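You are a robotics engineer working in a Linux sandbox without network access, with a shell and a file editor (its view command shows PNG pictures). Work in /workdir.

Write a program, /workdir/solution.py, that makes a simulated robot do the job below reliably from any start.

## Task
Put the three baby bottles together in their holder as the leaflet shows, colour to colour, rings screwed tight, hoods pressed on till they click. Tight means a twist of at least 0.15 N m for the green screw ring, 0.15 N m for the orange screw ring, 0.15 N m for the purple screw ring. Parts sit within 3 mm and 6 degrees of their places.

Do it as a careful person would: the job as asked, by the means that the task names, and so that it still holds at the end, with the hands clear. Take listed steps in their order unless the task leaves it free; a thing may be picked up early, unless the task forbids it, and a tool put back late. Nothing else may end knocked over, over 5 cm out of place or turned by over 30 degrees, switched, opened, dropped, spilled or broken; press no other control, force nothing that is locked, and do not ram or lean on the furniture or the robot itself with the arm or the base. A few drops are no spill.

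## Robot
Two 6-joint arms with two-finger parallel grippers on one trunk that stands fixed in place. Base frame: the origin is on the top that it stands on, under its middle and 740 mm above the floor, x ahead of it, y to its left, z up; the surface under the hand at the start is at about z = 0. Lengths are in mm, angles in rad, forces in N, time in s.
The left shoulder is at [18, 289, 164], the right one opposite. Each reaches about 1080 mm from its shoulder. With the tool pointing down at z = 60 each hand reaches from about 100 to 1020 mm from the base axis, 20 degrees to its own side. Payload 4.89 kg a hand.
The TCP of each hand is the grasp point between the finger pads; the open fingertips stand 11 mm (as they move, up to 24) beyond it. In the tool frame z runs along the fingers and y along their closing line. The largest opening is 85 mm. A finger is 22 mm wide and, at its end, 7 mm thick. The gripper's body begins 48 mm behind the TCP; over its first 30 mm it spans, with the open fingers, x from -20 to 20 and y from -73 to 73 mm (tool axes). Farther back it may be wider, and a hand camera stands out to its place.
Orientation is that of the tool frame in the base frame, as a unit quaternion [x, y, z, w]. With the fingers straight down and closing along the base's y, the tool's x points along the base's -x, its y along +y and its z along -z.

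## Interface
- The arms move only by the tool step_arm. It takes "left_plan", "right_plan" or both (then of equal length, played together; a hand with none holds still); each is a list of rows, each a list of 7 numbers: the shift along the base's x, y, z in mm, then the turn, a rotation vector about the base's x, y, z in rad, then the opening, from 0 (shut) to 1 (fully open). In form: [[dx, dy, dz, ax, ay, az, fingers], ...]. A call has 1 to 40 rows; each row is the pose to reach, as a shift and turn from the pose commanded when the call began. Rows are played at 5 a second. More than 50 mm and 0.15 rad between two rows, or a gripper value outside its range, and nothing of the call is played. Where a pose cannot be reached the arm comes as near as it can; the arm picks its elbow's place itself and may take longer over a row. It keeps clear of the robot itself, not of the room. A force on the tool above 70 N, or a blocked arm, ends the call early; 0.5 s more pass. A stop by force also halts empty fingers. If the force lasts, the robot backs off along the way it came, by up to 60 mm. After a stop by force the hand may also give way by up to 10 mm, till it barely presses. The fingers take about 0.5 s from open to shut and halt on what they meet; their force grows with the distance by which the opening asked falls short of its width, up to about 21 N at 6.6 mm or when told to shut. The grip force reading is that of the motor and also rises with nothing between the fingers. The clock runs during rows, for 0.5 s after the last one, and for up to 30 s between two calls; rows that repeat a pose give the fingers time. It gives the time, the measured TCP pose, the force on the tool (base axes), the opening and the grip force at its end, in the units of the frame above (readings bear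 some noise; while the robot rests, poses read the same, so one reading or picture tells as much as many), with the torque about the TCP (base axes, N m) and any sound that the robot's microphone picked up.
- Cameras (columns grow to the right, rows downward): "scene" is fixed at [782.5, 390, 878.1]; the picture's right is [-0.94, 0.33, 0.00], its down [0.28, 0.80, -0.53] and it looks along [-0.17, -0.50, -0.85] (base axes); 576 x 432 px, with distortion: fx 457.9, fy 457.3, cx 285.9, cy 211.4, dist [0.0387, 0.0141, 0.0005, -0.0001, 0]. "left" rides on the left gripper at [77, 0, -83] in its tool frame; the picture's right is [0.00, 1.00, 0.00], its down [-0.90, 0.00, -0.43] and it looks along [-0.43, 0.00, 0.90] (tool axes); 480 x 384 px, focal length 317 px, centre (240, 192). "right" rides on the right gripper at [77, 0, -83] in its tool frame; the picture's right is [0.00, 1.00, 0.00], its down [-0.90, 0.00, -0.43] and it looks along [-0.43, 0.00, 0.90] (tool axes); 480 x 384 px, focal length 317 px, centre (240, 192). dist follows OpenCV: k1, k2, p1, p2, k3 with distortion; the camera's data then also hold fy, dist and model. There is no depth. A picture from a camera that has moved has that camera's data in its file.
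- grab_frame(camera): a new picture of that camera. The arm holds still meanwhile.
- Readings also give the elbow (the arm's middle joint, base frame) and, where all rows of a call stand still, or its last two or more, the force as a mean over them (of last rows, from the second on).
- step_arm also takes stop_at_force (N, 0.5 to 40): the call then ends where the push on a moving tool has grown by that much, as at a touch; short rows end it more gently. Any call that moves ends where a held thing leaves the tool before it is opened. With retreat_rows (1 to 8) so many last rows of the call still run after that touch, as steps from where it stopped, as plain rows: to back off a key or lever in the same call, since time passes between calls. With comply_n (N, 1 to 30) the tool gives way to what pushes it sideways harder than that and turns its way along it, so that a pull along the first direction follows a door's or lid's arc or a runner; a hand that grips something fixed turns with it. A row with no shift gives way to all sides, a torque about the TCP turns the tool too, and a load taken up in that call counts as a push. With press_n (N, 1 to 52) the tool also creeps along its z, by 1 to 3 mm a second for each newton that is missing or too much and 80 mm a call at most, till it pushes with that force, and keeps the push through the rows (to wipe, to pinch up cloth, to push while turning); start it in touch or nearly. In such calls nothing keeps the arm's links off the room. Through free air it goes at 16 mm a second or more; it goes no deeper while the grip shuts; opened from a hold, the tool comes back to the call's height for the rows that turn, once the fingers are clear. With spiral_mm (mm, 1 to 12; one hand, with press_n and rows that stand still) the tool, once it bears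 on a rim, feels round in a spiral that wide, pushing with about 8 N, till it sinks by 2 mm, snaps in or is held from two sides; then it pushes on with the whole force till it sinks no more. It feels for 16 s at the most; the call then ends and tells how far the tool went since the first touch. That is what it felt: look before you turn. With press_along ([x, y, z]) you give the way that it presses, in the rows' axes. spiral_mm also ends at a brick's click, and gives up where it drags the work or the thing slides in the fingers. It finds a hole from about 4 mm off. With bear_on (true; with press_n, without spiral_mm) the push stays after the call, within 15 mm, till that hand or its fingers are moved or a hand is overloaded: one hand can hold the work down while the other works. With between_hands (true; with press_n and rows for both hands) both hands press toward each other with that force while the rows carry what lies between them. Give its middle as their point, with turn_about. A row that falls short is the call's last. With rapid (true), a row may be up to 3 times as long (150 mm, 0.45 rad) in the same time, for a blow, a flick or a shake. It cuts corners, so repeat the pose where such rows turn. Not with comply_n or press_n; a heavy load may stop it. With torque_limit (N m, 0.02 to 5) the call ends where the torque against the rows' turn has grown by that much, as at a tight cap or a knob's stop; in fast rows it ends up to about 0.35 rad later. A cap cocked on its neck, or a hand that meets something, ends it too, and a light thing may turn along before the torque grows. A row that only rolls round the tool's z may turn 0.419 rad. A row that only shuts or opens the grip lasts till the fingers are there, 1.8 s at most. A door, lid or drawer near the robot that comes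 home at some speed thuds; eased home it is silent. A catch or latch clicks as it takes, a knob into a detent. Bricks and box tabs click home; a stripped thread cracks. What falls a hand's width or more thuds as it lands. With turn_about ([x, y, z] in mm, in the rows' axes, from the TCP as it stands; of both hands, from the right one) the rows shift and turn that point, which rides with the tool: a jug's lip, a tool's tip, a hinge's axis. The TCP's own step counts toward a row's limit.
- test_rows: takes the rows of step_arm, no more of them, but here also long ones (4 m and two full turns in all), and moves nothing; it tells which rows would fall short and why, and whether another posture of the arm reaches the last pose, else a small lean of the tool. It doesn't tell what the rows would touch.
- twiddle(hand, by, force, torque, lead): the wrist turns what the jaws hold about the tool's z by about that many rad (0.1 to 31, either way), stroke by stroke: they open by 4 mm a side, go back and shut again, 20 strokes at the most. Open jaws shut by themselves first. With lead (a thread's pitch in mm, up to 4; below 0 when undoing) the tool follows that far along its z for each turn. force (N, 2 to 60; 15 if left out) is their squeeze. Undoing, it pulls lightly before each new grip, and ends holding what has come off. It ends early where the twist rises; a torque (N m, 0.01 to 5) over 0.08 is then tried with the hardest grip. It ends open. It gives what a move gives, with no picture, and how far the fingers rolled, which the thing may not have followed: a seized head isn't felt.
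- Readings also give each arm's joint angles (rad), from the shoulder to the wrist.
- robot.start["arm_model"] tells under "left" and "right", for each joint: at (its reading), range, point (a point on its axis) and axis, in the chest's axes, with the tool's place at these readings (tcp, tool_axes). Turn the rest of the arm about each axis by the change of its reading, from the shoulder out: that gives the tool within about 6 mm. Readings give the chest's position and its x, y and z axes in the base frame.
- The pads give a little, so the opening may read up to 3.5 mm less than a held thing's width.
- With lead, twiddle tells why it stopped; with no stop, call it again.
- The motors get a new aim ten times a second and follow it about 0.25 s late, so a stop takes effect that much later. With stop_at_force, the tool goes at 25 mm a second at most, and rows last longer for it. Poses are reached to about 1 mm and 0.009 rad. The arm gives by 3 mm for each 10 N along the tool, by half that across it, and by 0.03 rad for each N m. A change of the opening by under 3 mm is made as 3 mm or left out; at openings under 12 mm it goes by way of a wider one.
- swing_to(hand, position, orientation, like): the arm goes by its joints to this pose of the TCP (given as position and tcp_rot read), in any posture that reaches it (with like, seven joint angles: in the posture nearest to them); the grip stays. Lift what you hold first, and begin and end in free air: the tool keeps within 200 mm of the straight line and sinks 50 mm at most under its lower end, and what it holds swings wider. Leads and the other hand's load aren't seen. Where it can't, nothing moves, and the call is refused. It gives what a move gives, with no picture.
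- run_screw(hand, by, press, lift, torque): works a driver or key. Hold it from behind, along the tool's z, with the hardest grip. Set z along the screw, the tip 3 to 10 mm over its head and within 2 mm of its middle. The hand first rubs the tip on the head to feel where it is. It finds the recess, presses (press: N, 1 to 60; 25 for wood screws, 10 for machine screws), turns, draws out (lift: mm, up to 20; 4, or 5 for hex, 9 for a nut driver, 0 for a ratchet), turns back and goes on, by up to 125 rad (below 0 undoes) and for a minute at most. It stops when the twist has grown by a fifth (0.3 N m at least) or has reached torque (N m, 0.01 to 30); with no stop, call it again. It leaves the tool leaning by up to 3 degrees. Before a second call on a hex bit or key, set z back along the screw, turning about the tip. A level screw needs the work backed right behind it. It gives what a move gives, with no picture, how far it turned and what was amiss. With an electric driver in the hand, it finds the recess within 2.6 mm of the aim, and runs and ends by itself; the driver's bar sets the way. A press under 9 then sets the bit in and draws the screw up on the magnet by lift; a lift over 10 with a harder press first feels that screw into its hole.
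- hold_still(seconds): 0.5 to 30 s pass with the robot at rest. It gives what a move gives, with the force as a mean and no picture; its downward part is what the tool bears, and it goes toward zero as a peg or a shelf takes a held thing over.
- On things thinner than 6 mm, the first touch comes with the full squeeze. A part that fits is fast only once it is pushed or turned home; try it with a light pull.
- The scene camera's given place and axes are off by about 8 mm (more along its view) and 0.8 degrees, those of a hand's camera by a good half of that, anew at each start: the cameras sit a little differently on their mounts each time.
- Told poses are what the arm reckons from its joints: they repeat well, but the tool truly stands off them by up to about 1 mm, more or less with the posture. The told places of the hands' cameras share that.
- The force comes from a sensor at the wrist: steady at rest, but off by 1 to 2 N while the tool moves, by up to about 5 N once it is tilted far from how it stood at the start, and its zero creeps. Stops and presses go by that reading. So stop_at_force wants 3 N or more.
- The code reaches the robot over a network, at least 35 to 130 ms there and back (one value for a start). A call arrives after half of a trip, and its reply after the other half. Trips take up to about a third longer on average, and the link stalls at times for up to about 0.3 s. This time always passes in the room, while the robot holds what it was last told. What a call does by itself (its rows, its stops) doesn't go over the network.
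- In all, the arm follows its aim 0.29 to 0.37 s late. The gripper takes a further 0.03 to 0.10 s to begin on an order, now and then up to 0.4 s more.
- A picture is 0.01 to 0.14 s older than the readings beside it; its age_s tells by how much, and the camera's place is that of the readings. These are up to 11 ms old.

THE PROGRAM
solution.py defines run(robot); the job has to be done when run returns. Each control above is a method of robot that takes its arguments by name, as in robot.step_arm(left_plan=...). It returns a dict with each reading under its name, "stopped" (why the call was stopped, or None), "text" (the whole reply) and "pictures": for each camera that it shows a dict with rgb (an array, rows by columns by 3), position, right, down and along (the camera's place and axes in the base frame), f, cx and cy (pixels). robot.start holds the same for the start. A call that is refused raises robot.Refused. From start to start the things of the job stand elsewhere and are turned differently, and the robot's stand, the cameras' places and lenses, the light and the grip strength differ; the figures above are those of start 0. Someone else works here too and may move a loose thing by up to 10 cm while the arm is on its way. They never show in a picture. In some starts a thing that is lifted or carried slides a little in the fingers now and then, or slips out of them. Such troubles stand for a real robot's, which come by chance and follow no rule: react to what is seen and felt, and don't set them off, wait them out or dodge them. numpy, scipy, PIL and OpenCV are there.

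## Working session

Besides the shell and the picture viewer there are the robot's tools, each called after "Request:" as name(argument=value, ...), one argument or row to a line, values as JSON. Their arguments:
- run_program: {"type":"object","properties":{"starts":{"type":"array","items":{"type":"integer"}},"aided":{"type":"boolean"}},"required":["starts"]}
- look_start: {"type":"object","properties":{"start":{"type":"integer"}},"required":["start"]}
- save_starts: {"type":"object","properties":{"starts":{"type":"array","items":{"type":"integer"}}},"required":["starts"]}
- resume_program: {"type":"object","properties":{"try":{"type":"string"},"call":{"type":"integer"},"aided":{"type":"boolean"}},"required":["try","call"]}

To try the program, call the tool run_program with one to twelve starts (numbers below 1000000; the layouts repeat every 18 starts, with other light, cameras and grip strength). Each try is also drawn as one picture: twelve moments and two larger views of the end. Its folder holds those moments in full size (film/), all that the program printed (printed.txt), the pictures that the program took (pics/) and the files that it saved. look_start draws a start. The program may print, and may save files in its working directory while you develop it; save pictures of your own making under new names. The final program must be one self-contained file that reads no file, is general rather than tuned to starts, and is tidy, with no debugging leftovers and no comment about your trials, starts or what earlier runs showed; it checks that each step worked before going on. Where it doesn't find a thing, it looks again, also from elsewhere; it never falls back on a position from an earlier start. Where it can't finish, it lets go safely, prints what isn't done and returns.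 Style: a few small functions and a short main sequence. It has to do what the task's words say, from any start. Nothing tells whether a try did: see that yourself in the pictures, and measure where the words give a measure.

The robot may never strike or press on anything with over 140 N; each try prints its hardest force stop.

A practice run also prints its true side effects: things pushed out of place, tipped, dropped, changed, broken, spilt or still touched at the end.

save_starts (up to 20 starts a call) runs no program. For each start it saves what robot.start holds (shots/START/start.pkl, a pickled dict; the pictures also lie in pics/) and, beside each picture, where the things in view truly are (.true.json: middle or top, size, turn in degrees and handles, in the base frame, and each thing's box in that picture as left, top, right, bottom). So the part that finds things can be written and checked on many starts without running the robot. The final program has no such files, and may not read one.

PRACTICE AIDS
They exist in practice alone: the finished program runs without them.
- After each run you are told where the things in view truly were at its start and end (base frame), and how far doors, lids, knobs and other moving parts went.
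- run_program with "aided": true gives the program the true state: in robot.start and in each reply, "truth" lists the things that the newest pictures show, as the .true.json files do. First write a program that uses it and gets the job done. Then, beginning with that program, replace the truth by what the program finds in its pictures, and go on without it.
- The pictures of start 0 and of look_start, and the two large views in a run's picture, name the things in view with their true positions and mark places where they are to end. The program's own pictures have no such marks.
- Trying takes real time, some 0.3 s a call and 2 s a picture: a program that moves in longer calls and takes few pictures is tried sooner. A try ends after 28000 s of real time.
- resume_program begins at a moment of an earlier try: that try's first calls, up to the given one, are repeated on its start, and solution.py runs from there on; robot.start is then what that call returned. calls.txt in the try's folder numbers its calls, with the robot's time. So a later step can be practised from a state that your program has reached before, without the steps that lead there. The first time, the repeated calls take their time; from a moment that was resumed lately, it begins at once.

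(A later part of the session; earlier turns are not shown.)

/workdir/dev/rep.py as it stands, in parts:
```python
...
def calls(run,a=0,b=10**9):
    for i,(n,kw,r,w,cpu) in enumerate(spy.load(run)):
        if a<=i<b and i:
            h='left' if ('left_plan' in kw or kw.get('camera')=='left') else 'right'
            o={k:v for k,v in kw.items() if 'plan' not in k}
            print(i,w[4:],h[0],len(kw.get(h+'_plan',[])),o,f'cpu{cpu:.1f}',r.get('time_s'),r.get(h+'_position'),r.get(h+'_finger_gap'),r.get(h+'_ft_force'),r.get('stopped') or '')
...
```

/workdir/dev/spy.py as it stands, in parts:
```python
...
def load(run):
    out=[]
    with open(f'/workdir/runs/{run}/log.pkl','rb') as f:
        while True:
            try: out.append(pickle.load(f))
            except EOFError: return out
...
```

Request:
run_program(
  starts=[49,50,51,52,53,54],
  aided=false,
)

```text
start 49: the program ran to its end; ended at 1097 s after 575 calls; force stops 0; side effects: none; picture: runs/033_start49/film.png
truly, at the start (base frame, mm): bottle holder middle [573.0, -92.0, 19.0], turned -8.0 degrees; green banded bottle middle [675.0, 49.0, 55.0], turned 133.0 degrees; vent tube middle [667.0, 158.0, 11.0], turned 37.0 degrees; rubber teat middle [638.0, -375.0, 22.0], turned -175.0 degrees; orange banded bottle middle [553.0, -287.0, 55.0], turned 54.0 degrees; vent tube middle [616.0, 139.0, 11.0], turned 139.0 degrees; rubber teat middle [584.0, -384.0, 22.0], turned -178.0 degrees; purple banded bottle middle [648.0, -269.0, 55.0], turned 168.0 degrees; vent tube middle [578.0, 234.0, 11.0], turned -121.0 degrees; rubber teat middle [391.0, 131.0, 22.0], turned -77.0 degrees; green screw ring middle [543.0, 78.0, 11.0], turned 173.0 degrees; green bottle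 hood middle [495.0, 230.0, 23.0], turned 90.0 degrees; orange screw ring middle [665.0, 250.0, 11.0], turned 101.0 degrees; orange bottle hood middle [457.0, 161.0, 23.0], turned -5.0 degrees; purple screw ring middle [427.0, 42.0, 11.0], turned 137.0 degrees; purple bottle hood middle [435.0, 230.0, 23.0], turned 0.0 degrees
truly, at the end (base frame, mm): bottle holder middle [573.0, -92.0, 19.0], turned -8.0 degrees; green banded bottle middle [492.0, -75.0, 67.0], turned 37.0 degrees; orange banded bottle middle [575.0, -89.0, 67.0], turned -9.0 degrees; purple banded bottle middle [658.0, -100.0, 67.0], turned 104.0 degrees; green screw ring middle [492.0, -75.0, 122.0], turned -154.0 degrees; green bottle hood middle [492.0, -75.0, 150.0], turned 47.0 degrees; orange screw ring middle [575.0, -89.0, 122.0], turned 102.0 degrees; orange bottle hood middle [575.0, -89.0, 150.0], turned -18.0 degrees; purple screw ring middle [658.0, -100.0, 122.0], turned 163.0 degrees; purple bottle hood middle [658.0, -100.0, 150.0], turned -23.0 degrees
All three bottles are put together.

start 50: the program ran to its end; ended at 1130 s after 568 calls; force stops 0; side effects: none; picture: runs/033_start50/film.png
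truly, at the start (base frame, mm): bottle holder middle [514.0, -113.0, 19.0], turned 7.0 degrees; green banded bottle middle [670.0, 237.0, 55.0], turned -169.0 degrees; vent tube middle [667.0, 137.0, 11.0], turned 39.0 degrees; rubber teat middle [653.0, -361.0, 22.0], turned -159.0 degrees; orange banded bottle middle [571.0, -438.0, 55.0], turned -48.0 degrees; vent tube middle [609.0, 61.0, 11.0], turned 133.0 degrees; rubber teat middle [574.0, -360.0, 22.0], turned -177.0 degrees; purple banded bottle middle [622.0, -262.0, 55.0], turned -174.0 degrees; vent tube middle [581.0, 242.0, 11.0], turned -143.0 degrees; rubber teat middle [377.0, 102.0, 22.0], turned 80.0 degrees; green screw ring middle [540.0, 110.0, 11.0], turned -180.0 degrees; green bottle hood middle [495.0, 230.0, 23.0], turned 90.0 degrees; orange screw ring middle [540.0, 170.0, 11.0], turned 90.0 degrees; orange bottle hood middle [470.0, 166.0, 23.0], turned 85.0 degrees; purple screw ring middle [461.0, 91.0, 11.0], turned -144.0 degrees; purple bottle hood middle [433.0, 245.0, 23.0], turned -95.0 degrees
truly, at the end (base frame, mm): bottle holder middle [515.0, -113.0, 19.0], turned 7.0 degrees; green banded bottle middle [430.0, -119.0, 67.0], turned 39.0 degrees; orange banded bottle middle [515.0, -110.0, 67.0], turned -85.0 degrees; purple banded bottle middle [597.0, -98.0, 67.0], turned 92.0 degrees; green screw ring middle [430.0, -119.0, 122.0], turned 161.0 degrees; green bottle hood middle [430.0, -119.0, 150.0], turned 24.0 degrees; orange screw ring middle [515.0, -110.0, 122.0], turned 115.0 degrees; orange bottle hood middle [515.0, -110.0, 150.0], turned 71.0 degrees; purple screw ring middle [597.0, -98.0, 122.0], turned -152.0 degrees; purple bottle hood middle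 [597.0, -98.0, 150.0], turned -118.0 degrees
All three bottles are put together.

start 51: the program ran to its end; ended at 983 s after 505 calls; force stops 0; side effects: none; picture: runs/033_start51/film.png
truly, at the start (base frame, mm): bottle holder middle [580.0, -92.0, 19.0], turned 168.0 degrees; green banded bottle middle [660.0, 230.0, 55.0], turned 180.0 degrees; vent tube middle [671.0, 145.0, 11.0], turned 44.0 degrees; rubber teat middle [659.0, -338.0, 22.0], turned 172.0 degrees; orange banded bottle middle [612.0, -256.0, 55.0], turned 22.0 degrees; vent tube middle [609.0, 144.0, 11.0], turned 142.0 degrees; rubber teat middle [548.0, -352.0, 22.0], turned 171.0 degrees; purple banded bottle middle [637.0, -434.0, 55.0], turned 50.0 degrees; vent tube middle [581.0, 232.0, 11.0], turned -130.0 degrees; rubber teat middle [400.0, 171.0, 22.0], turned 89.0 degrees; green screw ring middle [540.0, 100.0, 11.0], turned -177.0 degrees; green bottle hood middle [495.0, 230.0, 23.0], turned 90.0 degrees; orange screw ring middle [641.0, 43.0, 11.0], turned 123.0 degrees; orange bottle hood middle [475.0, 170.0, 23.0], turned 90.0 degrees; purple screw ring middle [415.0, 80.0, 11.0], turned 27.0 degrees; purple bottle hood middle [431.0, 256.0, 23.0], turned 1.0 degrees
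truly, at the end (base frame, mm): bottle holder middle [581.0, -92.0, 19.0], turned 168.0 degrees; green banded bottle middle [662.0, -113.0, 67.0], turned 48.0 degrees; orange banded bottle middle [581.0, -96.0, 67.0], turned -73.0 degrees; purple banded bottle middle [497.0, -78.0, 67.0], turned 9.0 degrees; green screw ring middle [662.0, -113.0, 122.0], turned 175.0 degrees; green bottle hood middle [662.0, -113.0, 150.0], turned 70.0 degrees; orange screw ring middle [581.0, -96.0, 122.0], turned 123.0 degrees; orange bottle hood middle [581.0, -96.0, 150.0], turned 24.0 degrees; purple screw ring middle [497.0, -78.0, 122.0], turned 63.0 degrees; purple bottle hood middle [497.0, -78.0, 150.0], turned -29.0 degrees
All three bottles are put together.

start 52: the program ran to its end; ended at 963 s after 514 calls; force stops 0; side effects: none; picture: runs/033_start52/film.png
truly, at the start (base frame, mm): bottle holder middle [380.0, -23.0, 19.0], turned 56.0 degrees; green banded bottle middle [232.0, 349.0, 55.0], turned -151.0 degrees; vent tube middle [320.0, 271.0, 11.0], turned 72.0 degrees; rubber teat middle [655.0, -81.0, 22.0], turned -136.0 degrees; orange banded bottle middle [529.0, -94.0, 55.0], turned -122.0 degrees; vent tube middle [268.0, 241.0, 11.0], turned -178.0 degrees; rubber teat middle [587.0, -153.0, 22.0], turned -158.0 degrees; purple banded bottle middle [574.0, -9.0, 55.0], turned -40.0 degrees; vent tube middle [166.0, 294.0, 11.0], turned -78.0 degrees; rubber teat middle [110.0, 71.0, 22.0], turned 116.0 degrees; green screw ring middle [316.0, 180.0, 11.0], turned -139.0 degrees; green bottle hood middle [117.0, 230.0, 23.0], turned 135.0 degrees; orange screw ring middle [191.0, 219.0, 11.0], turned -135.0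 degrees; orange bottle hood middle [141.0, 156.0, 23.0], turned 139.0 degrees; purple screw ring middle [196.0, 92.0, 11.0], turned -128.0 degrees; purple bottle hood middle [74.0, 187.0, 23.0], turned -45.0 degrees
truly, at the end (base frame, mm): bottle holder middle [382.0, -22.0, 19.0], turned 56.0 degrees; green banded bottle middle [333.0, -90.0, 67.0], turned 92.0 degrees; orange banded bottle middle [379.0, -20.0, 67.0], turned 134.0 degrees; purple banded bottle middle [426.0, 50.0, 67.0], turned -117.0 degrees; green screw ring middle [333.0, -90.0, 122.0], turned -119.0 degrees; green bottle hood middle [333.0, -90.0, 150.0], turned 131.0 degrees; orange screw ring middle [379.0, -20.0, 122.0], turned -143.0 degrees; orange bottle hood middle [379.0, -20.0, 150.0], turned 153.0 degrees; purple screw ring middle [426.0, 50.0, 122.0], turned -81.0 degrees; purple bottle hood middle [426.0, 50.0, 150.0], turned 83.0 degrees; bottle set leaflet middle [174.0, -244.0, 133.0], turned 123.0 degrees
All three bottles are put together.

start 53: the program ran to its end; ended at 1036 s after 535 calls; force stops 1, the hardest at 70 N; side effects: none; picture: runs/033_start53/film.png
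truly, at the start (base frame, mm): bottle holder middle [576.0, -56.0, 19.0], turned -30.0 degrees; green banded bottle middle [665.0, 239.0, 55.0], turned -69.0 degrees; vent tube middle [679.0, 139.0, 11.0], turned 56.0 degrees; rubber teat middle [676.0, -351.0, 22.0], turned -173.0 degrees; orange banded bottle middle [576.0, -432.0, 55.0], turned -155.0 degrees; vent tube middle [617.0, 132.0, 11.0], turned 141.0 degrees; rubber teat middle [557.0, -352.0, 22.0], turned 177.0 degrees; purple banded bottle middle [623.0, -275.0, 55.0], turned -176.0 degrees; vent tube middle [573.0, 243.0, 11.0], turned -129.0 degrees; rubber teat middle [404.0, 167.0, 22.0], turned 81.0 degrees; green screw ring middle [540.0, 110.0, 11.0], turned -180.0 degrees; green bottle hood middle [495.0, 230.0, 23.0], turned 90.0 degrees; orange screw ring middle [540.0, 170.0, 11.0], turned 90.0 degrees; orange bottle hood middle [469.0, 128.0, 23.0], turned 79.0 degrees; purple screw ring middle [390.0, 52.0, 11.0], turned -25.0 degrees; purple bottle hood middle [431.0, 235.0, 23.0], turned 9.0 degrees
truly, at the end (base frame, mm): bottle holder middle [576.0, -56.0, 19.0], turned -30.0 degrees; green banded bottle middle [507.0, -11.0, 67.0], turned -170.0 degrees; orange banded bottle middle [579.0, -53.0, 67.0], turned 155.0 degrees; purple banded bottle middle [652.0, -94.0, 67.0], turned 149.0 degrees; green screw ring middle [507.0, -11.0, 122.0], turned -114.0 degrees; green bottle hood middle [507.0, -11.0, 150.0], turned 71.0 degrees; orange screw ring middle [579.0, -53.0, 122.0], turned 73.0 degrees; orange bottle hood middle [579.0, -53.0, 150.0], turned 70.0 degrees; purple screw ring middle [652.0, -94.0, 122.0], turned 44.0 degrees; purple bottle hood middle [652.0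, -94.0, 150.0], turned -16.0 degrees
All three bottles are put together.

start 54: the program ran to its end; ended at 978 s after 519 calls; force stops 0; side effects: none; picture: runs/033_start54/film.png
truly, at the start (base frame, mm): bottle holder middle [511.0, -39.0, 19.0], turned -6.0 degrees; green banded bottle middle [655.0, 236.0, 55.0], turned -91.0 degrees; vent tube middle [664.0, 137.0, 11.0], turned 46.0 degrees; rubber teat middle [664.0, -360.0, 22.0], turned -154.0 degrees; orange banded bottle middle [558.0, -289.0, 55.0], turned -163.0 degrees; vent tube middle [601.0, 102.0, 11.0], turned 47.0 degrees; rubber teat middle [600.0, -395.0, 22.0], turned 178.0 degrees; purple banded bottle middle [648.0, -242.0, 55.0], turned 57.0 degrees; vent tube middle [575.0, 243.0, 11.0], turned -124.0 degrees; rubber teat middle [378.0, 107.0, 22.0], turned -106.0 degrees; green screw ring middle [540.0, 110.0, 11.0], turned -180.0 degrees; green bottle hood middle [495.0, 230.0, 23.0], turned 90.0 degrees; orange screw ring middle [540.0, 170.0, 11.0], turned 90.0 degrees; orange bottle hood middle [475.0, 170.0, 23.0], turned 90.0 degrees; purple screw ring middle [475.0, 110.0, 11.0], turned -180.0 degrees; purple bottle hood middle [435.0, 230.0, 23.0], turned -90.0 degrees
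truly, at the end (base frame, mm): bottle holder middle [511.0, -39.0, 19.0], turned -6.0 degrees; green banded bottle middle [429.0, -27.0, 67.0], turned 128.0 degrees; orange banded bottle middle [512.0, -35.0, 67.0], turned 126.0 degrees; purple banded bottle middle [596.0, -43.0, 67.0], turned 2.0 degrees; green screw ring middle [429.0, -27.0, 122.0], turned -159.0 degrees; green bottle hood middle [429.0, -27.0, 150.0], turned 24.0 degrees; orange screw ring middle [512.0, -35.0, 122.0], turned 97.0 degrees; orange bottle hood middle [512.0, -35.0, 150.0], turned 80.0 degrees; purple screw ring middle [596.0, -43.0, 122.0], turned -140.0 degrees; purple bottle hood middle [596.0, -43.0, 150.0], turned -110.0 degrees
All three bottles are put together.
```

View /workdir/runs/033_start53/film.png

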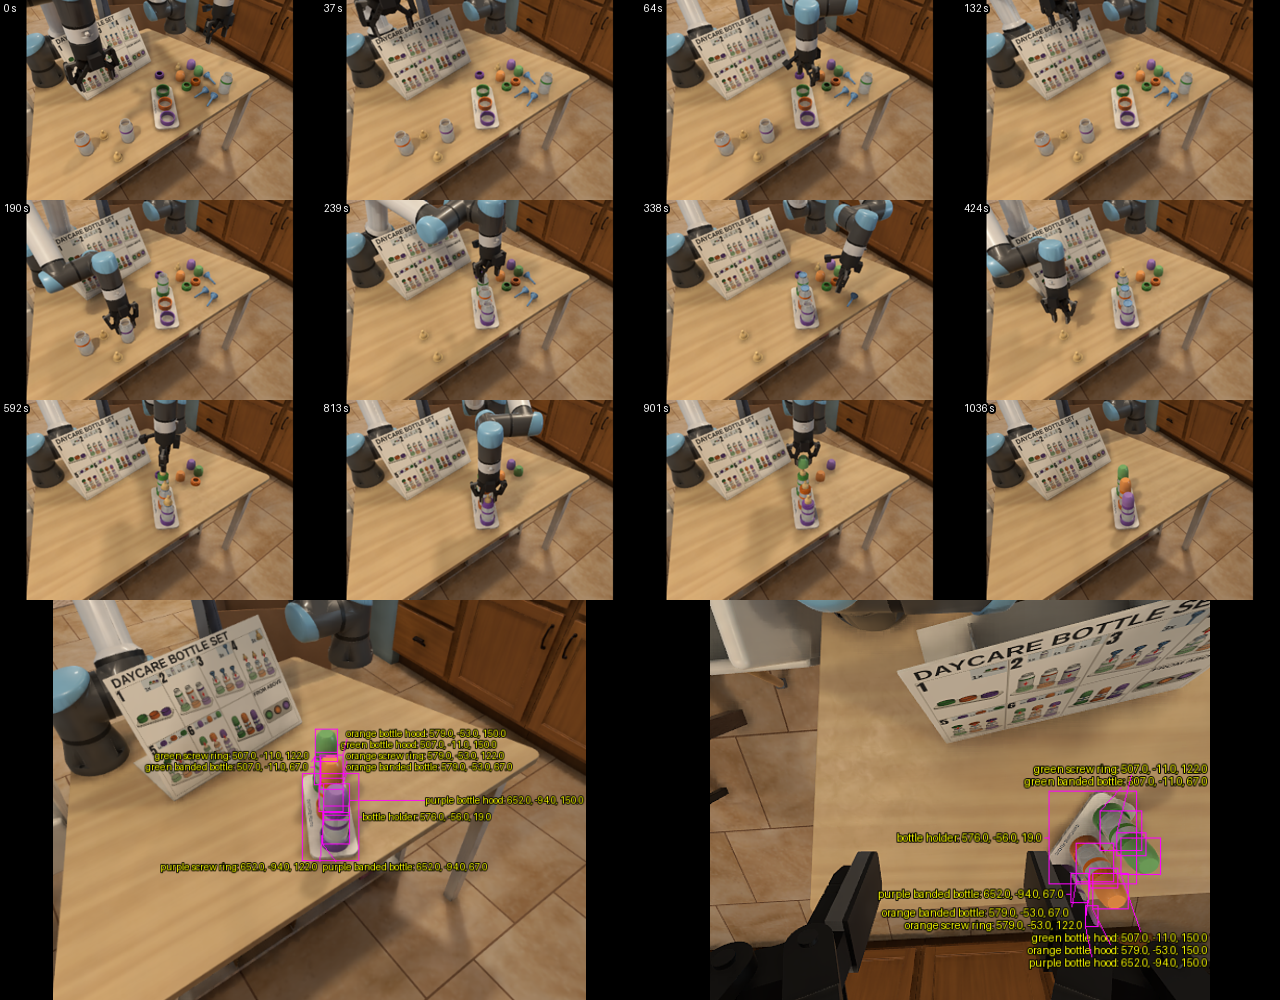

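```bash
cd /workdir; ls runs/033_start53 | head; head -c 1500 runs/033_start53/calls.txt; echo; grep -n -i -E "stop|force" runs/033_start53/calls.txt | grep -v stop_at_force | head -20; for s in 49 50 51 52 53 54; do echo $s $(grep -c -i snap runs/033_start$s/calls.txt) $(grep -c -i -E "thud|crack" runs/033_start$s/calls.txt); done
```

```text
calls.txt
film
film.png
pics
printed.txt
solution.py
1 3.1 s step_arm
2 6.0 s step_arm
3 6.1 s grab_frame
4 9.0 s step_arm
5 9.4 s grab_frame
6 12.3 s step_arm
7 12.4 s grab_frame
8 15.3 s step_arm
9 15.5 s grab_frame
10 18.4 s step_arm
11 18.6 s grab_frame
12 21.5 s step_arm
13 24.4 s step_arm
14 27.7 s step_arm
15 30.7 s step_arm
16 30.8 s grab_frame
17 33.7 s step_arm
18 33.9 s grab_frame
19 36.8 s step_arm
20 36.9 s grab_frame
21 39.8 s step_arm
22 39.9 s grab_frame
23 42.9 s step_arm
24 43.0 s grab_frame
25 46.0 s step_arm
26 48.9 s step_arm
27 58.1 s step_arm
28 61.1 s step_arm
29 61.3 s grab_frame
30 63.7 s step_arm
31 63.8 s grab_frame
32 67.2 s step_arm
33 67.3 s grab_frame
34 70.7 s step_arm
35 70.8 s grab_frame
36 73.7 s step_arm
37 73.8 s grab_frame
38 77.5 s step_arm
39 80.4 s step_arm
40 83.5 s step_arm
41 86.6 s step_arm
42 86.7 s grab_frame
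43 89.8 s step_arm
44 89.9 s grab_frame
45 93.3 s step_arm
46 93.4 s grab_frame
47 96.8 s step_arm
48 97.0 s grab_frame
49 99.4 s step_arm
50 99.5 s grab_frame
51 132.4 s step_arm
52 135.2 s step_arm
53 139.1 s step_arm
54 139.2 s grab_frame
55 140.5 s step_arm
56 143.1 s step_arm
57 143.2 s grab_frame
58 144.5 s step_arm
59 144.6 s grab_frame
60 145.7 s step_arm
61 148.8 s step_arm
62 150.4 s step_arm
63 152.5 s step_arm
64 154.9 s step_arm
65 155.0 s grab_frame
66 156.0 s step_arm
67 157.8 s step_arm
68 159.9 s step_arm
69 161.1 s step_arm
70 162.6 s step_arm
71 163.9 s step_arm
72 164.0 s grab_frame
73 167.5 s step_arm
74 167.6 s grab_frame
75 176.2 s step_arm
76 180.3 s s
49 0 0
50 0 0
51 0 0
52 0 0
53 0 0
54 0 0
```

Request:
run_program(
  starts=[1057,2060,3063,4066,5069,6072],
  aided=false,
)

```text
start 1057: the program ran to its end; ended at 1004 s after 526 calls; force stops 0; side effects: none; picture: runs/034_start1057/film.png
truly, at the start (base frame, mm): bottle holder middle [573.0, -92.0, 19.0], turned -8.0 degrees; green banded bottle middle [675.0, 49.0, 55.0], turned 133.0 degrees; vent tube middle [667.0, 158.0, 11.0], turned 37.0 degrees; rubber teat middle [638.0, -375.0, 22.0], turned -175.0 degrees; orange banded bottle middle [553.0, -287.0, 55.0], turned 54.0 degrees; vent tube middle [616.0, 139.0, 11.0], turned 139.0 degrees; rubber teat middle [584.0, -384.0, 22.0], turned -178.0 degrees; purple banded bottle middle [648.0, -269.0, 55.0], turned 168.0 degrees; vent tube middle [578.0, 234.0, 11.0], turned -121.0 degrees; rubber teat middle [391.0, 131.0, 22.0], turned -77.0 degrees; green screw ring middle [543.0, 78.0, 11.0], turned 173.0 degrees; green bottle hood middle [495.0, 230.0, 23.0], turned 90.0 degrees; orange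 screw ring middle [665.0, 250.0, 11.0], turned 101.0 degrees; orange bottle hood middle [457.0, 161.0, 23.0], turned -5.0 degrees; purple screw ring middle [427.0, 42.0, 11.0], turned 137.0 degrees; purple bottle hood middle [435.0, 230.0, 23.0], turned 0.0 degrees
truly, at the end (base frame, mm): bottle holder middle [573.0, -92.0, 19.0], turned -9.0 degrees; green banded bottle middle [491.0, -75.0, 67.0], turned 36.0 degrees; orange banded bottle middle [575.0, -88.0, 67.0], turned -40.0 degrees; purple banded bottle middle [658.0, -100.0, 67.0], turned 103.0 degrees; green screw ring middle [491.0, -75.0, 122.0], turned -156.0 degrees; green bottle hood middle [491.0, -75.0, 150.0], turned 47.0 degrees; orange screw ring middle [575.0, -88.0, 122.0], turned 71.0 degrees; orange bottle hood middle [575.0, -88.0, 150.0], turned -24.0 degrees; purple screw ring middle [658.0, -100.0, 122.0], turned 161.0 degrees; purple bottle hood middle [658.0, -100.0, 150.0], turned -19.0 degrees
All three bottles are put together.

start 2060: the program ran to its end; ended at 943 s after 505 calls; force stops 0; side effects: none; picture: runs/034_start2060/film.png
truly, at the start (base frame, mm): bottle holder middle [503.0, -62.0, 19.0], turned -59.0 degrees; green banded bottle middle [675.0, 229.0, 55.0], turned -180.0 degrees; vent tube middle [672.0, 69.0, 12.0], turned 99.0 degrees; rubber teat middle [678.0, -345.0, 22.0], turned 162.0 degrees; orange banded bottle middle [644.0, -422.0, 55.0], turned -68.0 degrees; vent tube middle [607.0, 137.0, 11.0], turned 142.0 degrees; rubber teat middle [554.0, -376.0, 22.0], turned -156.0 degrees; purple banded bottle middle [635.0, -257.0, 55.0], turned -67.0 degrees; vent tube middle [584.0, 233.0, 11.0], turned 139.0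 degrees; rubber teat middle [404.0, 142.0, 22.0], turned -122.0 degrees; green screw ring middle [540.0, 110.0, 11.0], turned -180.0 degrees; green bottle hood middle [495.0, 230.0, 23.0], turned 90.0 degrees; orange screw ring middle [540.0, 170.0, 11.0], turned 90.0 degrees; orange bottle hood middle [475.0, 170.0, 23.0], turned 90.0 degrees; purple screw ring middle [475.0, 110.0, 11.0], turned -180.0 degrees; purple bottle hood middle [435.0, 230.0, 23.0], turned -90.0 degrees
truly, at the end (base frame, mm): bottle holder middle [504.0, -62.0, 19.0], turned -59.0 degrees; green banded bottle middle [465.0, 12.0, 67.0], turned 53.0 degrees; orange banded bottle middle [508.0, -61.0, 67.0], turned -105.0 degrees; purple banded bottle middle [551.0, -132.0, 67.0], turned -172.0 degrees; green screw ring middle [465.0, 12.0, 122.0], turned -143.0 degrees; green bottle hood middle [465.0, 12.0, 150.0], turned 69.0 degrees; orange screw ring middle [508.0, -61.0, 122.0], turned 119.0 degrees; orange bottle hood middle [508.0, -61.0, 150.0], turned 68.0 degrees; purple screw ring middle [551.0, -132.0, 122.0], turned -153.0 degrees; purple bottle hood middle [551.0, -132.0, 150.0], turned -117.0 degrees
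All three bottles are put together.

start 3063: the program ran to its end; ended at 955 s after 500 calls; force stops 0; side effects: none; picture: runs/034_start3063/film.png
truly, at the start (base frame, mm): bottle holder middle [522.0, -32.0, 19.0], turned -162.0 degrees; green banded bottle middle [661.0, 228.0, 55.0], turned -166.0 degrees; vent tube middle [663.0, 119.0, 11.0], turned 35.0 degrees; rubber teat middle [644.0, -344.0, 22.0], turned 176.0 degrees; orange banded bottle middle [536.0, -436.0, 55.0], turned 96.0 degrees; vent tube middle [613.0, 137.0, 11.0], turned 141.0 degrees; rubber teat middle [547.0, -335.0, 22.0], turned 169.0 degrees; purple banded bottle middle [667.0, -439.0, 55.0], turned -42.0 degrees; vent tube middle [573.0, 243.0, 11.0], turned -129.0 degrees; rubber teat middle [410.0, 97.0, 22.0], turned 5.0 degrees; green screw ring middle [544.0, 105.0, 11.0], turned 176.0 degrees; green bottle hood middle [495.0, 230.0, 23.0], turned 90.0 degrees; orange screw ring middle [540.0, 170.0, 11.0], turned 90.0 degrees; orange bottle hood middle [475.0, 170.0, 23.0], turned 90.0 degrees; purple screw ring middle [475.0, 110.0, 11.0], turned -180.0 degrees; purple bottle hood middle [435.0, 230.0, 23.0], turned -90.0 degrees
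truly, at the end (base frame, mm): bottle holder middle [522.0, -33.0, 19.0], turned -162.0 degrees; green banded bottle middle [604.0, -12.0, 67.0], turned 96.0 degrees; orange banded bottle middle [523.0, -38.0, 67.0], turned 63.0 degrees; purple banded bottle middle [443.0, -63.0, 67.0], turned -73.0 degrees; green screw ring middle [604.0, -12.0, 122.0], turned -147.0 degrees; green bottle hood middle [604.0, -12.0, 150.0], turned 65.0 degrees; orange screw ring middle [523.0, -38.0, 122.0], turned 149.0 degrees; orange bottle hood middle [523.0, -38.0, 150.0], turned 35.0 degrees; purple screw ring middle [443.0, -63.0, 122.0], turned -121.0 degrees; purple bottle hood middle [443.0, -63.0, 150.0], turned -119.0 degrees
All three bottles are put together.

start 4066: the program ran to its end; ended at 961 s after 518 calls; force stops 0; side effects: none; picture: runs/034_start4066/film.png
truly, at the start (base frame, mm): bottle holder middle [380.0, -23.0, 19.0], turned 56.0 degrees; green banded bottle middle [232.0, 349.0, 55.0], turned -151.0 degrees; vent tube middle [320.0, 271.0, 11.0], turned 72.0 degrees; rubber teat middle [655.0, -81.0, 22.0], turned -136.0 degrees; orange banded bottle middle [529.0, -94.0, 55.0], turned -122.0 degrees; vent tube middle [268.0, 241.0, 11.0], turned -178.0 degrees; rubber teat middle [587.0, -153.0, 22.0], turned -158.0 degrees; purple banded bottle middle [574.0, -9.0, 55.0], turned -40.0 degrees; vent tube middle [166.0, 294.0, 11.0], turned -78.0 degrees; rubber teat middle [110.0, 71.0, 22.0], turned 116.0 degrees; green screw ring middle [316.0, 180.0, 11.0], turned -139.0 degrees; green bottle hood middle [117.0, 230.0, 23.0], turned 135.0 degrees; orange screw ring middle [191.0, 219.0, 11.0], turned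 -135.0 degrees; orange bottle hood middle [141.0, 156.0, 23.0], turned 139.0 degrees; purple screw ring middle [196.0, 92.0, 11.0], turned -128.0 degrees; purple bottle hood middle [74.0, 187.0, 23.0], turned -45.0 degrees
truly, at the end (base frame, mm): bottle holder middle [380.0, -23.0, 19.0], turned 56.0 degrees; green banded bottle middle [331.0, -92.0, 67.0], turned 122.0 degrees; orange banded bottle middle [377.0, -22.0, 67.0], turned -154.0 degrees; purple banded bottle middle [424.0, 48.0, 67.0], turned -57.0 degrees; green screw ring middle [331.0, -92.0, 122.0], turned -115.0 degrees; green bottle hood middle [331.0, -92.0, 150.0], turned 123.0 degrees; orange screw ring middle [377.0, -22.0, 122.0], turned -73.0 degrees; orange bottle hood middle [377.0, -22.0, 150.0], turned 154.0 degrees; purple screw ring middle [424.0, 48.0, 122.0], turned -33.0 degrees; purple bottle hood middle [424.0, 48.0, 150.0], turned 80.0 degrees; bottle set leaflet middle [174.0, -244.0, 133.0], turned 123.0 degrees
All three bottles are put together.

start 5069: the program ran to its end; ended at 1044 s after 521 calls; force stops 0; side effects: none; picture: runs/034_start5069/film.png
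truly, at the start (base frame, mm): bottle holder middle [519.0, -60.0, 19.0], turned 15.0 degrees; green banded bottle middle [663.0, 253.0, 55.0], turned -177.0 degrees; vent tube middle [663.0, 109.0, 11.0], turned 42.0 degrees; rubber teat middle [644.0, -359.0, 22.0], turned -176.0 degrees; orange banded bottle middle [622.0, -434.0, 55.0], turned -176.0 degrees; vent tube middle [612.0, 137.0, 11.0], turned 137.0 degrees; rubber teat middle [562.0, -327.0, 22.0], turned 155.0 degrees; purple banded bottle middle [623.0, -238.0, 55.0], turned 15.0 degrees; vent tube middle [581.0, 255.0, 11.0], turned -126.0 degrees; rubber teat middle [399.0, 80.0, 22.0], turned 41.0 degrees; green screw ring middle [540.0, 110.0, 11.0], turned -180.0 degrees; green bottle hood middle [495.0, 230.0, 23.0], turned 90.0 degrees; orange screw ring middle [540.0, 170.0, 11.0], turned 90.0 degrees; orange bottle hood middle [475.0, 170.0, 23.0], turned 90.0 degrees; purple screw ring middle [472.0, 105.0, 11.0], turned -172.0 degrees; purple bottle hood middle [432.0, 255.0, 23.0], turned -92.0 degrees
truly, at the end (base frame, mm): bottle holder middle [518.0, -61.0, 19.0], turned 15.0 degrees; green banded bottle middle [436.0, -78.0, 67.0], turned 43.0 degrees; orange banded bottle middle [518.0, -58.0, 67.0], turned 15.0 degrees; purple banded bottle middle [599.0, -36.0, 67.0], turned -12.0 degrees; green screw ring middle [436.0, -78.0, 122.0], turned 179.0 degrees; green bottle hood middle [436.0, -78.0, 150.0], turned 44.0 degrees; orange screw ring middle [518.0, -58.0, 122.0], turned 142.0 degrees; orange bottle hood middle [518.0, -58.0, 150.0], turned 67.0 degrees; purple screw ring middle [599.0, -36.0, 122.0], turned -69.0 degrees; purple bottle hood middle [599.0,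 -36.0, 150.0], turned -113.0 degrees
All three bottles are put together.

start 6072: the program ran to its end; ended at 1057 s after 525 calls; force stops 0; side effects: none; picture: runs/034_start6072/film.png
truly, at the start (base frame, mm): bottle holder middle [528.0, -137.0, 19.0], turned 88.0 degrees; green banded bottle middle [661.0, 234.0, 55.0], turned 171.0 degrees; vent tube middle [673.0, 81.0, 11.0], turned 50.0 degrees; rubber teat middle [678.0, -366.0, 22.0], turned -173.0 degrees; orange banded bottle middle [655.0, -270.0, 55.0], turned 100.0 degrees; vent tube middle [614.0, 132.0, 11.0], turned 142.0 degrees; rubber teat middle [599.0, -343.0, 22.0], turned -172.0 degrees; purple banded bottle middle [577.0, -436.0, 55.0], turned -73.0 degrees; vent tube middle [578.0, 259.0, 11.0], turned -133.0 degrees; rubber teat middle [383.0, 168.0, 22.0], turned 90.0 degrees; green screw ring middle [540.0, 90.0, 11.0], turned 171.0 degrees; green bottle hood middle [495.0, 230.0, 23.0], turned 90.0 degrees; orange screw ring middle [540.0, 170.0, 11.0], turned 90.0 degrees; orange bottle hood middle [475.0, 170.0, 23.0], turned 90.0 degrees; purple screw ring middle [442.0, 51.0, 11.0], turned -159.0 degrees; purple bottle hood middle [435.0, 230.0, 23.0], turned 0.0 degrees
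truly, at the end (base frame, mm): bottle holder middle [529.0, -137.0, 19.0], turned 87.0 degrees; green banded bottle middle [522.0, -221.0, 67.0], turned 86.0 degrees; orange banded bottle middle [526.0, -137.0, 67.0], turned 64.0 degrees; purple banded bottle middle [529.0, -53.0, 67.0], turned 127.0 degrees; green screw ring middle [522.0, -221.0, 122.0], turned -144.0 degrees; green bottle hood middle [522.0, -221.0, 150.0], turned 57.0 degrees; orange screw ring middle [526.0, -137.0, 122.0], turned 140.0 degrees; orange bottle hood middle [526.0, -137.0, 150.0], turned 25.0 degrees; purple screw ring middle [529.0, -53.0, 122.0], turned -114.0 degrees; purple bottle hood middle [529.0, -53.0, 150.0], turned -20.0 degrees
All three bottles are put together.
```

```bash
cd /workdir; python3 - <<'E'
import re
rows=[l.split() for l in open('runs/033_start53/calls.txt')]
prev=0
out=[]
for r in rows:
    t=float(r[1]); 
    if 570<t<880: out.append(f"{r[0]}:{'P' if r[3]=='grab_frame' else ''}{t-prev:.1f}")
    prev=t
print(' '.join(out))
E
cat runs/033_start53/printed.txt; ls runs/033_start53/pics | head -5
```

```text
297:3.7 298:1.0 299:1.7 300:1.9 301:2.8 302:1.1 303:1.4 304:8.8 305:3.0 306:P0.1 307:2.0 308:2.1 309:P0.2 310:1.2 311:P0.2 312:1.0 313:2.9 314:1.7 315:1.8 316:2.5 317:P0.1 318:1.1 319:2.7 320:1.3 321:0.9 322:1.0 323:1.2 324:0.9 325:0.9 326:1.4 327:1.9 328:1.2 329:1.6 330:1.0 331:P0.1 332:3.4 333:P0.2 334:1.5 335:4.6 336:4.3 337:P0.2 338:1.6 339:3.2 340:1.7 341:1.9 342:3.7 343:3.7 344:1.6 345:0.9 346:3.8 347:1.0 348:1.7 349:1.9 350:3.7 351:3.7 352:1.6 353:0.9 354:3.7 355:0.9 356:1.8 357:1.9 358:1.8 359:1.1 360:0.9 361:0.9 362:1.4 363:1.7 364:1.9 365:4.7 366:4.4 367:2.2 368:1.3 369:7.4 370:3.8 371:P0.1 372:1.7 373:2.8 374:P0.1 375:1.3 376:P0.1 377:1.1 378:3.1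 379:1.1 380:1.2 381:1.3 382:6.5 383:P0.2 384:1.6 385:2.7 386:P0.2 387:8.6 388:4.6 389:P0.1 390:1.6 391:3.2 392:P0.1 393:1.3 394:P0.1 395:1.0 396:3.1 397:1.2 398:1.7 399:3.6 400:P0.2 401:1.0 402:2.7 403:2.2 404:1.1 405:1.7 406:1.2 407:P0.1 408:3.4 409:P0.2 410:1.5 411:4.6 412:4.3 413:P0.1 414:1.7 415:3.1 416:1.7 417:2.0 418:3.7 419:3.7 420:1.5 421:1.0 422:3.7 423:0.9 424:1.7 425:1.9 426:3.8 427:3.7 428:1.5 429:1.1 430:3.8 431:0.9 432:1.3 433:1.9 434:3.7 435:3.8 436:2.1 437:0.9 438:3.7 439:1.0 440:1.7 441:1.9 442:2.8 443:2.0 444:1.3
All three bottles are put together.
000_left.json
000_left.png
000_right.json
000_right.png
000_scene.json
```

```bash
cd /workdir; cmp solution.py dev/final.py && cmp solution.py runs/034_start6072/solution.py && cmp solution.py runs/033_start49/solution.py && echo same; grep -n -E "open\(|truth|pickle|DEV|np\.load|imread" solution.py; ls runs/033_start53/film; python3 - <<'E'
from PIL import Image, ImageDraw
import glob
runs=sorted(glob.glob('runs/033_start*'))+sorted(glob.glob('runs/034_start*'))
tiles=[]
for r in runs:
    f=sorted(glob.glob(r+'/film/*'))
    print(r,len(f),f[-1], sum(1 for _ in open(r+'/calls.txt')))
E
```

```text
same
00_0s.png
01_37s.png
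02_64s.png
03_132s.png
04_190s.png
05_239s.png
06_338s.png
07_424s.png
08_592s.png
09_813s.png
10_901s.png
11_1036s.png
runs/033_start49 12 runs/033_start49/film/11_1097s.png 575
runs/033_start50 12 runs/033_start50/film/11_1130s.png 568
runs/033_start51 12 runs/033_start51/film/11_983s.png 505
runs/033_start52 12 runs/033_start52/film/11_963s.png 514
runs/033_start53 12 runs/033_start53/film/11_1036s.png 535
runs/033_start54 12 runs/033_start54/film/11_978s.png 519
runs/034_start1057 12 runs/034_start1057/film/11_1004s.png 526
runs/034_start2060 12 runs/034_start2060/film/11_943s.png 505
runs/034_start3063 12 runs/034_start3063/film/11_955s.png 500
runs/034_start4066 12 runs/034_start4066/film/11_961s.png 518
runs/034_start5069 12 runs/034_start5069/film/11_1044s.png 521
runs/034_start6072 12 runs/034_start6072/film/11_1057s.png 525
```

```bash
cd /workdir; python3 - <<'E'
from PIL import Image, ImageDraw
import glob
runs=sorted(glob.glob('runs/033_start*'))+sorted(glob.glob('runs/034_start*'))
sheet=Image.new('RGB',(4*480,3*360))
for i,r in enumerate(runs):
    im=Image.open(sorted(glob.glob(r+'/film/*'))[-1]).convert('RGB').resize((480,360),Image.LANCZOS)
    ImageDraw.Draw(im).text((5,5),r.split('_')[-1],fill=(255,255,0))
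    sheet.paste(im,(i%4*480,i//4*360))
sheet.save('tmp/ends_final.png')
# picture files and their times for the longer tries
import os
for r in runs:
    rows=[l.split() for l in open(r+'/calls.txt')]
    print(r, 'pictures', sum(x[3]=='grab_frame' for x in rows), 'moves', sum(x[3]=='step_arm' for x in rows))
E
ls runs/033_start50/pics | sed -n 1,20p; cat runs/033_start50/pics/$(ls runs/033_start50/pics | grep json | sed -n 10p)
```

```text
runs/033_start49 pictures 142 moves 433
runs/033_start50 pictures 133 moves 435
runs/033_start51 pictures 116 moves 389
runs/033_start52 pictures 116 moves 398
runs/033_start53 pictures 121 moves 414
runs/033_start54 pictures 116 moves 403
runs/034_start1057 pictures 127 moves 399
runs/034_start2060 pictures 119 moves 386
runs/034_start3063 pictures 116 moves 384
runs/034_start4066 pictures 118 moves 400
runs/034_start5069 pictures 121 moves 400
runs/034_start6072 pictures 116 moves 409
000_left.json
000_left.png
000_right.json
000_right.png
000_scene.json
000_scene.png
004_left.json
004_left.png
006_left.json
006_left.png
009_left.json
009_left.png
011_left.json
011_left.png
014_left.json
014_left.png
021_right.json
021_right.png
023_right.json
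023_right.png
{"position": [470.5, -446.3, 530.6], "right": [-0.8863, 0.4631, 0.0001], "down": [0.4176, 0.7992, 0.4323], "along": [0.2001, 0.3833, -0.9017], "f": 317.4, "cx": 240.0, "cy": 192.0, "age_s": 0.094}
```

View /workdir/tmp/ends_final.png

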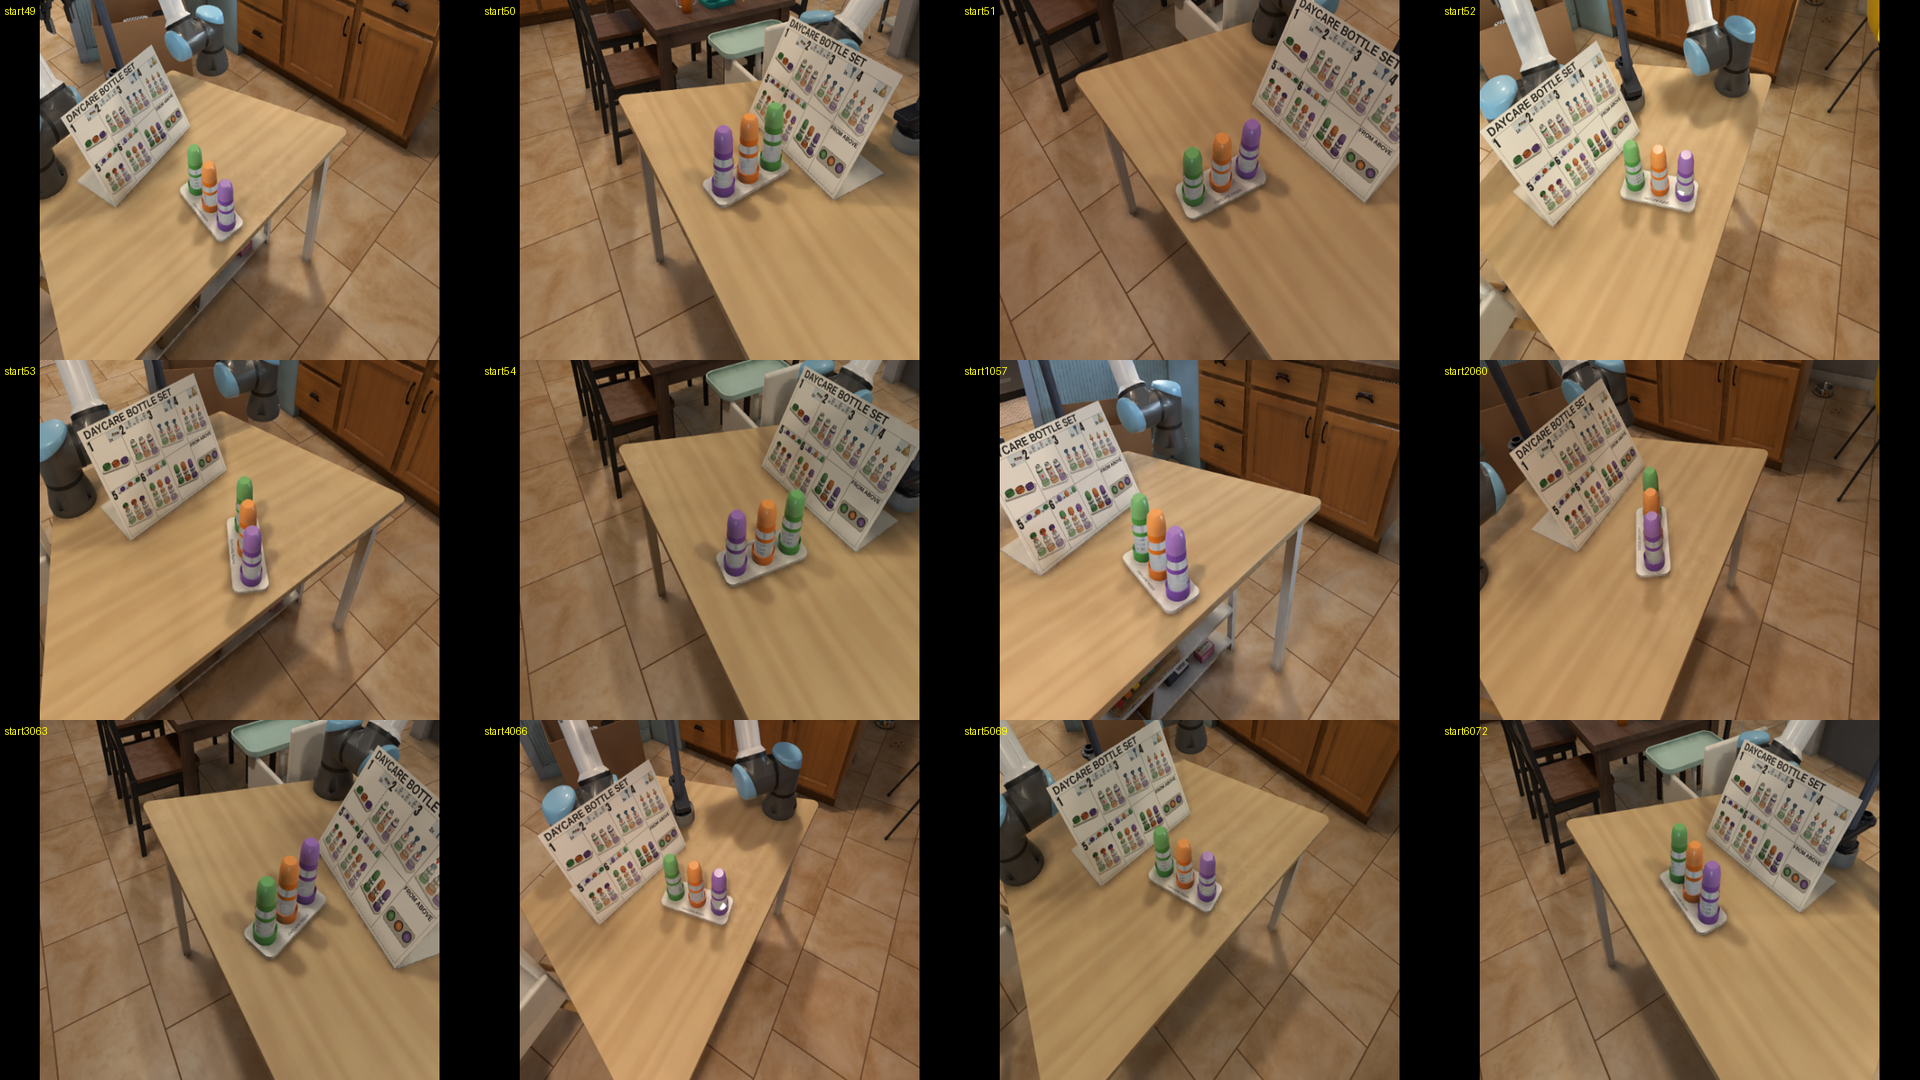

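```bash
cd /workdir; cat > tmp/pattern.py <<'E'
import glob, json, sys, os, numpy as np
def pics(r):
    rows=[l.split() for l in open(r+'/calls.txt')]
    files=sorted((f for f in glob.glob(r+'/pics/*.json') if not os.path.basename(f).startswith('000')), key=lambda f:int(os.path.basename(f).split('_')[0]))
    grabs=[int(x[0]) for x in rows if x[3]=='grab_frame']
    return rows, files, grabs
if __name__=='__main__':
  for r in sys.argv[1:]:
    rows,files,grabs=pics(r)
    print(r,len(files),len(grabs))
    out=[]
    for i,(f,g) in enumerate(zip(files,grabs)):
        if i<20: continue
        d=json.load(open(f)); p=np.array(d['position'])
        out.append(f"{i}:{g-grabs[i-1]-1}")
    print(' '.join(out))
E
python3 tmp/pattern.py runs/033_start51 runs/033_start49 runs/033_start50 runs/033_start53 runs/034_start1057 runs/034_start2060 runs/034_start4066 runs/034_start5069
```

```text
runs/033_start51 116 116
20:2 21:2 22:1 23:5 24:6 25:1 26:1 27:2 28:1 29:5 30:6 31:1 32:2 33:2 34:1 35:5 36:6 37:1 38:2 39:2 40:1 41:5 42:6 43:1 44:1 45:2 46:1 47:6 48:6 49:1 50:1 51:2 52:1 53:6 54:6 55:1 56:2 57:2 58:1 59:5 60:5 61:1 62:2 63:2 64:1 65:5 66:5 67:1 68:2 69:2 70:1 71:5 72:5 73:1 74:2 75:2 76:1 77:5 78:7 79:1 80:2 81:34 82:2 83:1 84:5 85:6 86:1 87:3 88:25 89:2 90:1 91:5 92:6 93:1 94:2 95:27 96:2 97:1 98:5 99:6 100:1 101:2 102:5 103:2 104:1 105:5 106:6 107:1 108:2 109:6 110:2 111:1 112:5 113:6 114:1 115:2
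runs/033_start49 142 142
20:2 21:2 22:1 23:5 24:6 25:1 26:2 27:2 28:1 29:5 30:6 31:1 32:2 33:2 34:1 35:5 36:6 37:1 38:2 39:3 40:1 41:6 42:1 43:1 44:1 45:1 46:1 47:2 48:2 49:2 50:2 51:1 52:6 53:6 54:1 55:1 56:2 57:1 58:5 59:6 60:1 61:1 62:2 63:1 64:5 65:6 66:1 67:1 68:2 69:1 70:5 71:5 72:1 73:2 74:2 75:1 76:5 77:1 78:1 79:1 80:1 81:2 82:2 83:2 84:1 85:5 86:5 87:1 88:3 89:1 90:6 91:1 92:1 93:2 94:2 95:3 96:1 97:6 98:5 99:1 100:2 101:2 102:1 103:5 104:7 105:1 106:2 107:25 108:2 109:1 110:5 111:7 112:1 113:2 114:26 115:2 116:1 117:5 118:7 119:1 120:2 121:25 122:2 123:1 124:5 125:6 126:1 127:2 128:5 129:2 130:1 131:5 132:6 133:1 134:2 135:6 136:2 137:1 138:5 139:6 140:1 141:2
runs/033_start50 133 133
20:2 21:2 22:1 23:5 24:6 25:1 26:1 27:2 28:1 29:5 30:6 31:1 32:2 33:2 34:1 35:5 36:6 37:1 38:1 39:3 40:1 41:6 42:6 43:1 44:1 45:3 46:1 47:6 48:6 49:1 50:2 51:2 52:1 53:5 54:6 55:1 56:2 57:2 58:1 59:5 60:5 61:1 62:1 63:2 64:1 65:5 66:5 67:1 68:2 69:2 70:1 71:6 72:1 73:2 74:2 75:2 76:1 77:10 78:1 79:2 80:2 81:1 82:6 83:5 84:1 85:2 86:2 87:1 88:5 89:7 90:1 91:2 92:27 93:2 94:1 95:5 96:6 97:1 98:3 99:26 100:2 101:1 102:5 103:16 104:1 105:2 106:27 107:2 108:1 109:5 110:6 111:1 112:2 113:6 114:1 115:1 116:2 117:1 118:2 119:2 120:2 121:1 122:5 123:6 124:1 125:2 126:6 127:2 128:1 129:5 130:6 131:1 132:2
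runs/033_start53 121 121
20:3 21:2 22:1 23:5 24:6 25:1 26:2 27:2 28:1 29:5 30:6 31:1 32:1 33:2 34:1 35:5 36:6 37:1 38:2 39:2 40:1 41:5 42:6 43:1 44:1 45:2 46:1 47:6 48:6 49:1 50:1 51:3 52:1 53:6 54:6 55:1 56:1 57:2 58:1 59:5 60:5 61:1 62:2 63:2 64:1 65:5 66:5 67:1 68:2 69:2 70:1 71:5 72:5 73:1 74:1 75:2 76:1 77:5 78:6 79:1 80:3 81:25 82:2 83:1 84:5 85:13 86:1 87:3 88:33 89:2 90:1 91:6 92:2 93:2 94:2 95:1 96:5 97:6 98:1 99:3 100:33 101:2 102:1 103:5 104:6 105:1 106:2 107:5 108:2 109:1 110:5 111:6 112:1 113:2 114:6 115:2 116:1 117:5 118:6 119:1 120:2
runs/034_start1057 127 127
20:2 21:2 22:1 23:5 24:6 25:1 26:2 27:2 28:1 29:5 30:6 31:1 32:2 33:2 34:1 35:5 36:6 37:1 38:2 39:2 40:1 41:5 42:6 43:1 44:1 45:3 46:1 47:6 48:6 49:1 50:1 51:2 52:1 53:6 54:6 55:1 56:1 57:2 58:1 59:6 60:1 61:1 62:1 63:1 64:1 65:2 66:2 67:2 68:2 69:1 70:5 71:5 72:1 73:2 74:2 75:1 76:5 77:5 78:1 79:2 80:2 81:1 82:5 83:5 84:1 85:2 86:2 87:1 88:5 89:6 90:1 91:2 92:25 93:2 94:1 95:5 96:7 97:1 98:2 99:26 100:2 101:1 102:5 103:7 104:1 105:2 106:25 107:2 108:1 109:5 110:6 111:1 112:2 113:5 114:2 115:1 116:5 117:6 118:1 119:2 120:5 121:2 122:1 123:5 124:6 125:1 126:2
runs/034_start2060 119 119
20:2 21:2 22:1 23:5 24:6 25:1 26:1 27:2 28:1 29:5 30:6 31:1 32:2 33:2 34:1 35:5 36:6 37:1 38:1 39:3 40:1 41:6 42:6 43:1 44:1 45:3 46:1 47:6 48:6 49:1 50:2 51:3 52:1 53:6 54:6 55:1 56:1 57:2 58:1 59:5 60:5 61:1 62:2 63:2 64:1 65:5 66:5 67:1 68:1 69:2 70:1 71:5 72:5 73:1 74:2 75:2 76:1 77:5 78:6 79:1 80:3 81:25 82:2 83:1 84:5 85:6 86:1 87:2 88:25 89:2 90:1 91:5 92:7 93:1 94:3 95:25 96:2 97:1 98:1 99:2 100:1 101:5 102:6 103:1 104:2 105:6 106:2 107:1 108:5 109:6 110:1 111:2 112:6 113:2 114:1 115:5 116:6 117:1 118:2
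runs/034_start4066 118 118
20:3 21:2 22:1 23:5 24:6 25:1 26:3 27:2 28:1 29:5 30:6 31:1 32:2 33:2 34:1 35:5 36:6 37:1 38:1 39:2 40:1 41:6 42:6 43:1 44:1 45:2 46:1 47:6 48:6 49:1 50:2 51:1 52:1 53:2 54:1 55:5 56:6 57:1 58:1 59:2 60:1 61:5 62:5 63:1 64:1 65:2 66:1 67:5 68:5 69:1 70:1 71:2 72:1 73:5 74:5 75:1 76:1 77:2 78:1 79:5 80:6 81:1 82:3 83:33 84:2 85:1 86:5 87:6 88:1 89:3 90:33 91:2 92:1 93:5 94:6 95:1 96:2 97:25 98:2 99:1 100:5 101:6 102:1 103:2 104:5 105:3 106:1 107:7 108:6 109:1 110:2 111:5 112:2 113:1 114:5 115:6 116:1 117:2
runs/034_start5069 121 121
20:3 21:2 22:1 23:5 24:6 25:1 26:2 27:2 28:1 29:5 30:6 31:1 32:1 33:2 34:1 35:5 36:6 37:1 38:2 39:3 40:1 41:6 42:6 43:1 44:1 45:3 46:1 47:6 48:6 49:1 50:1 51:2 52:1 53:5 54:6 55:1 56:2 57:2 58:1 59:5 60:5 61:1 62:2 63:2 64:1 65:6 66:2 67:1 68:5 69:5 70:1 71:2 72:2 73:1 74:5 75:5 76:1 77:2 78:2 79:1 80:5 81:6 82:1 83:2 84:25 85:2 86:1 87:5 88:6 89:1 90:3 91:25 92:2 93:1 94:5 95:6 96:1 97:2 98:33 99:2 100:1 101:2 102:1 103:5 104:6 105:1 106:2 107:6 108:2 109:1 110:5 111:6 112:1 113:2 114:5 115:2 116:1 117:5 118:6 119:1 120:2
```

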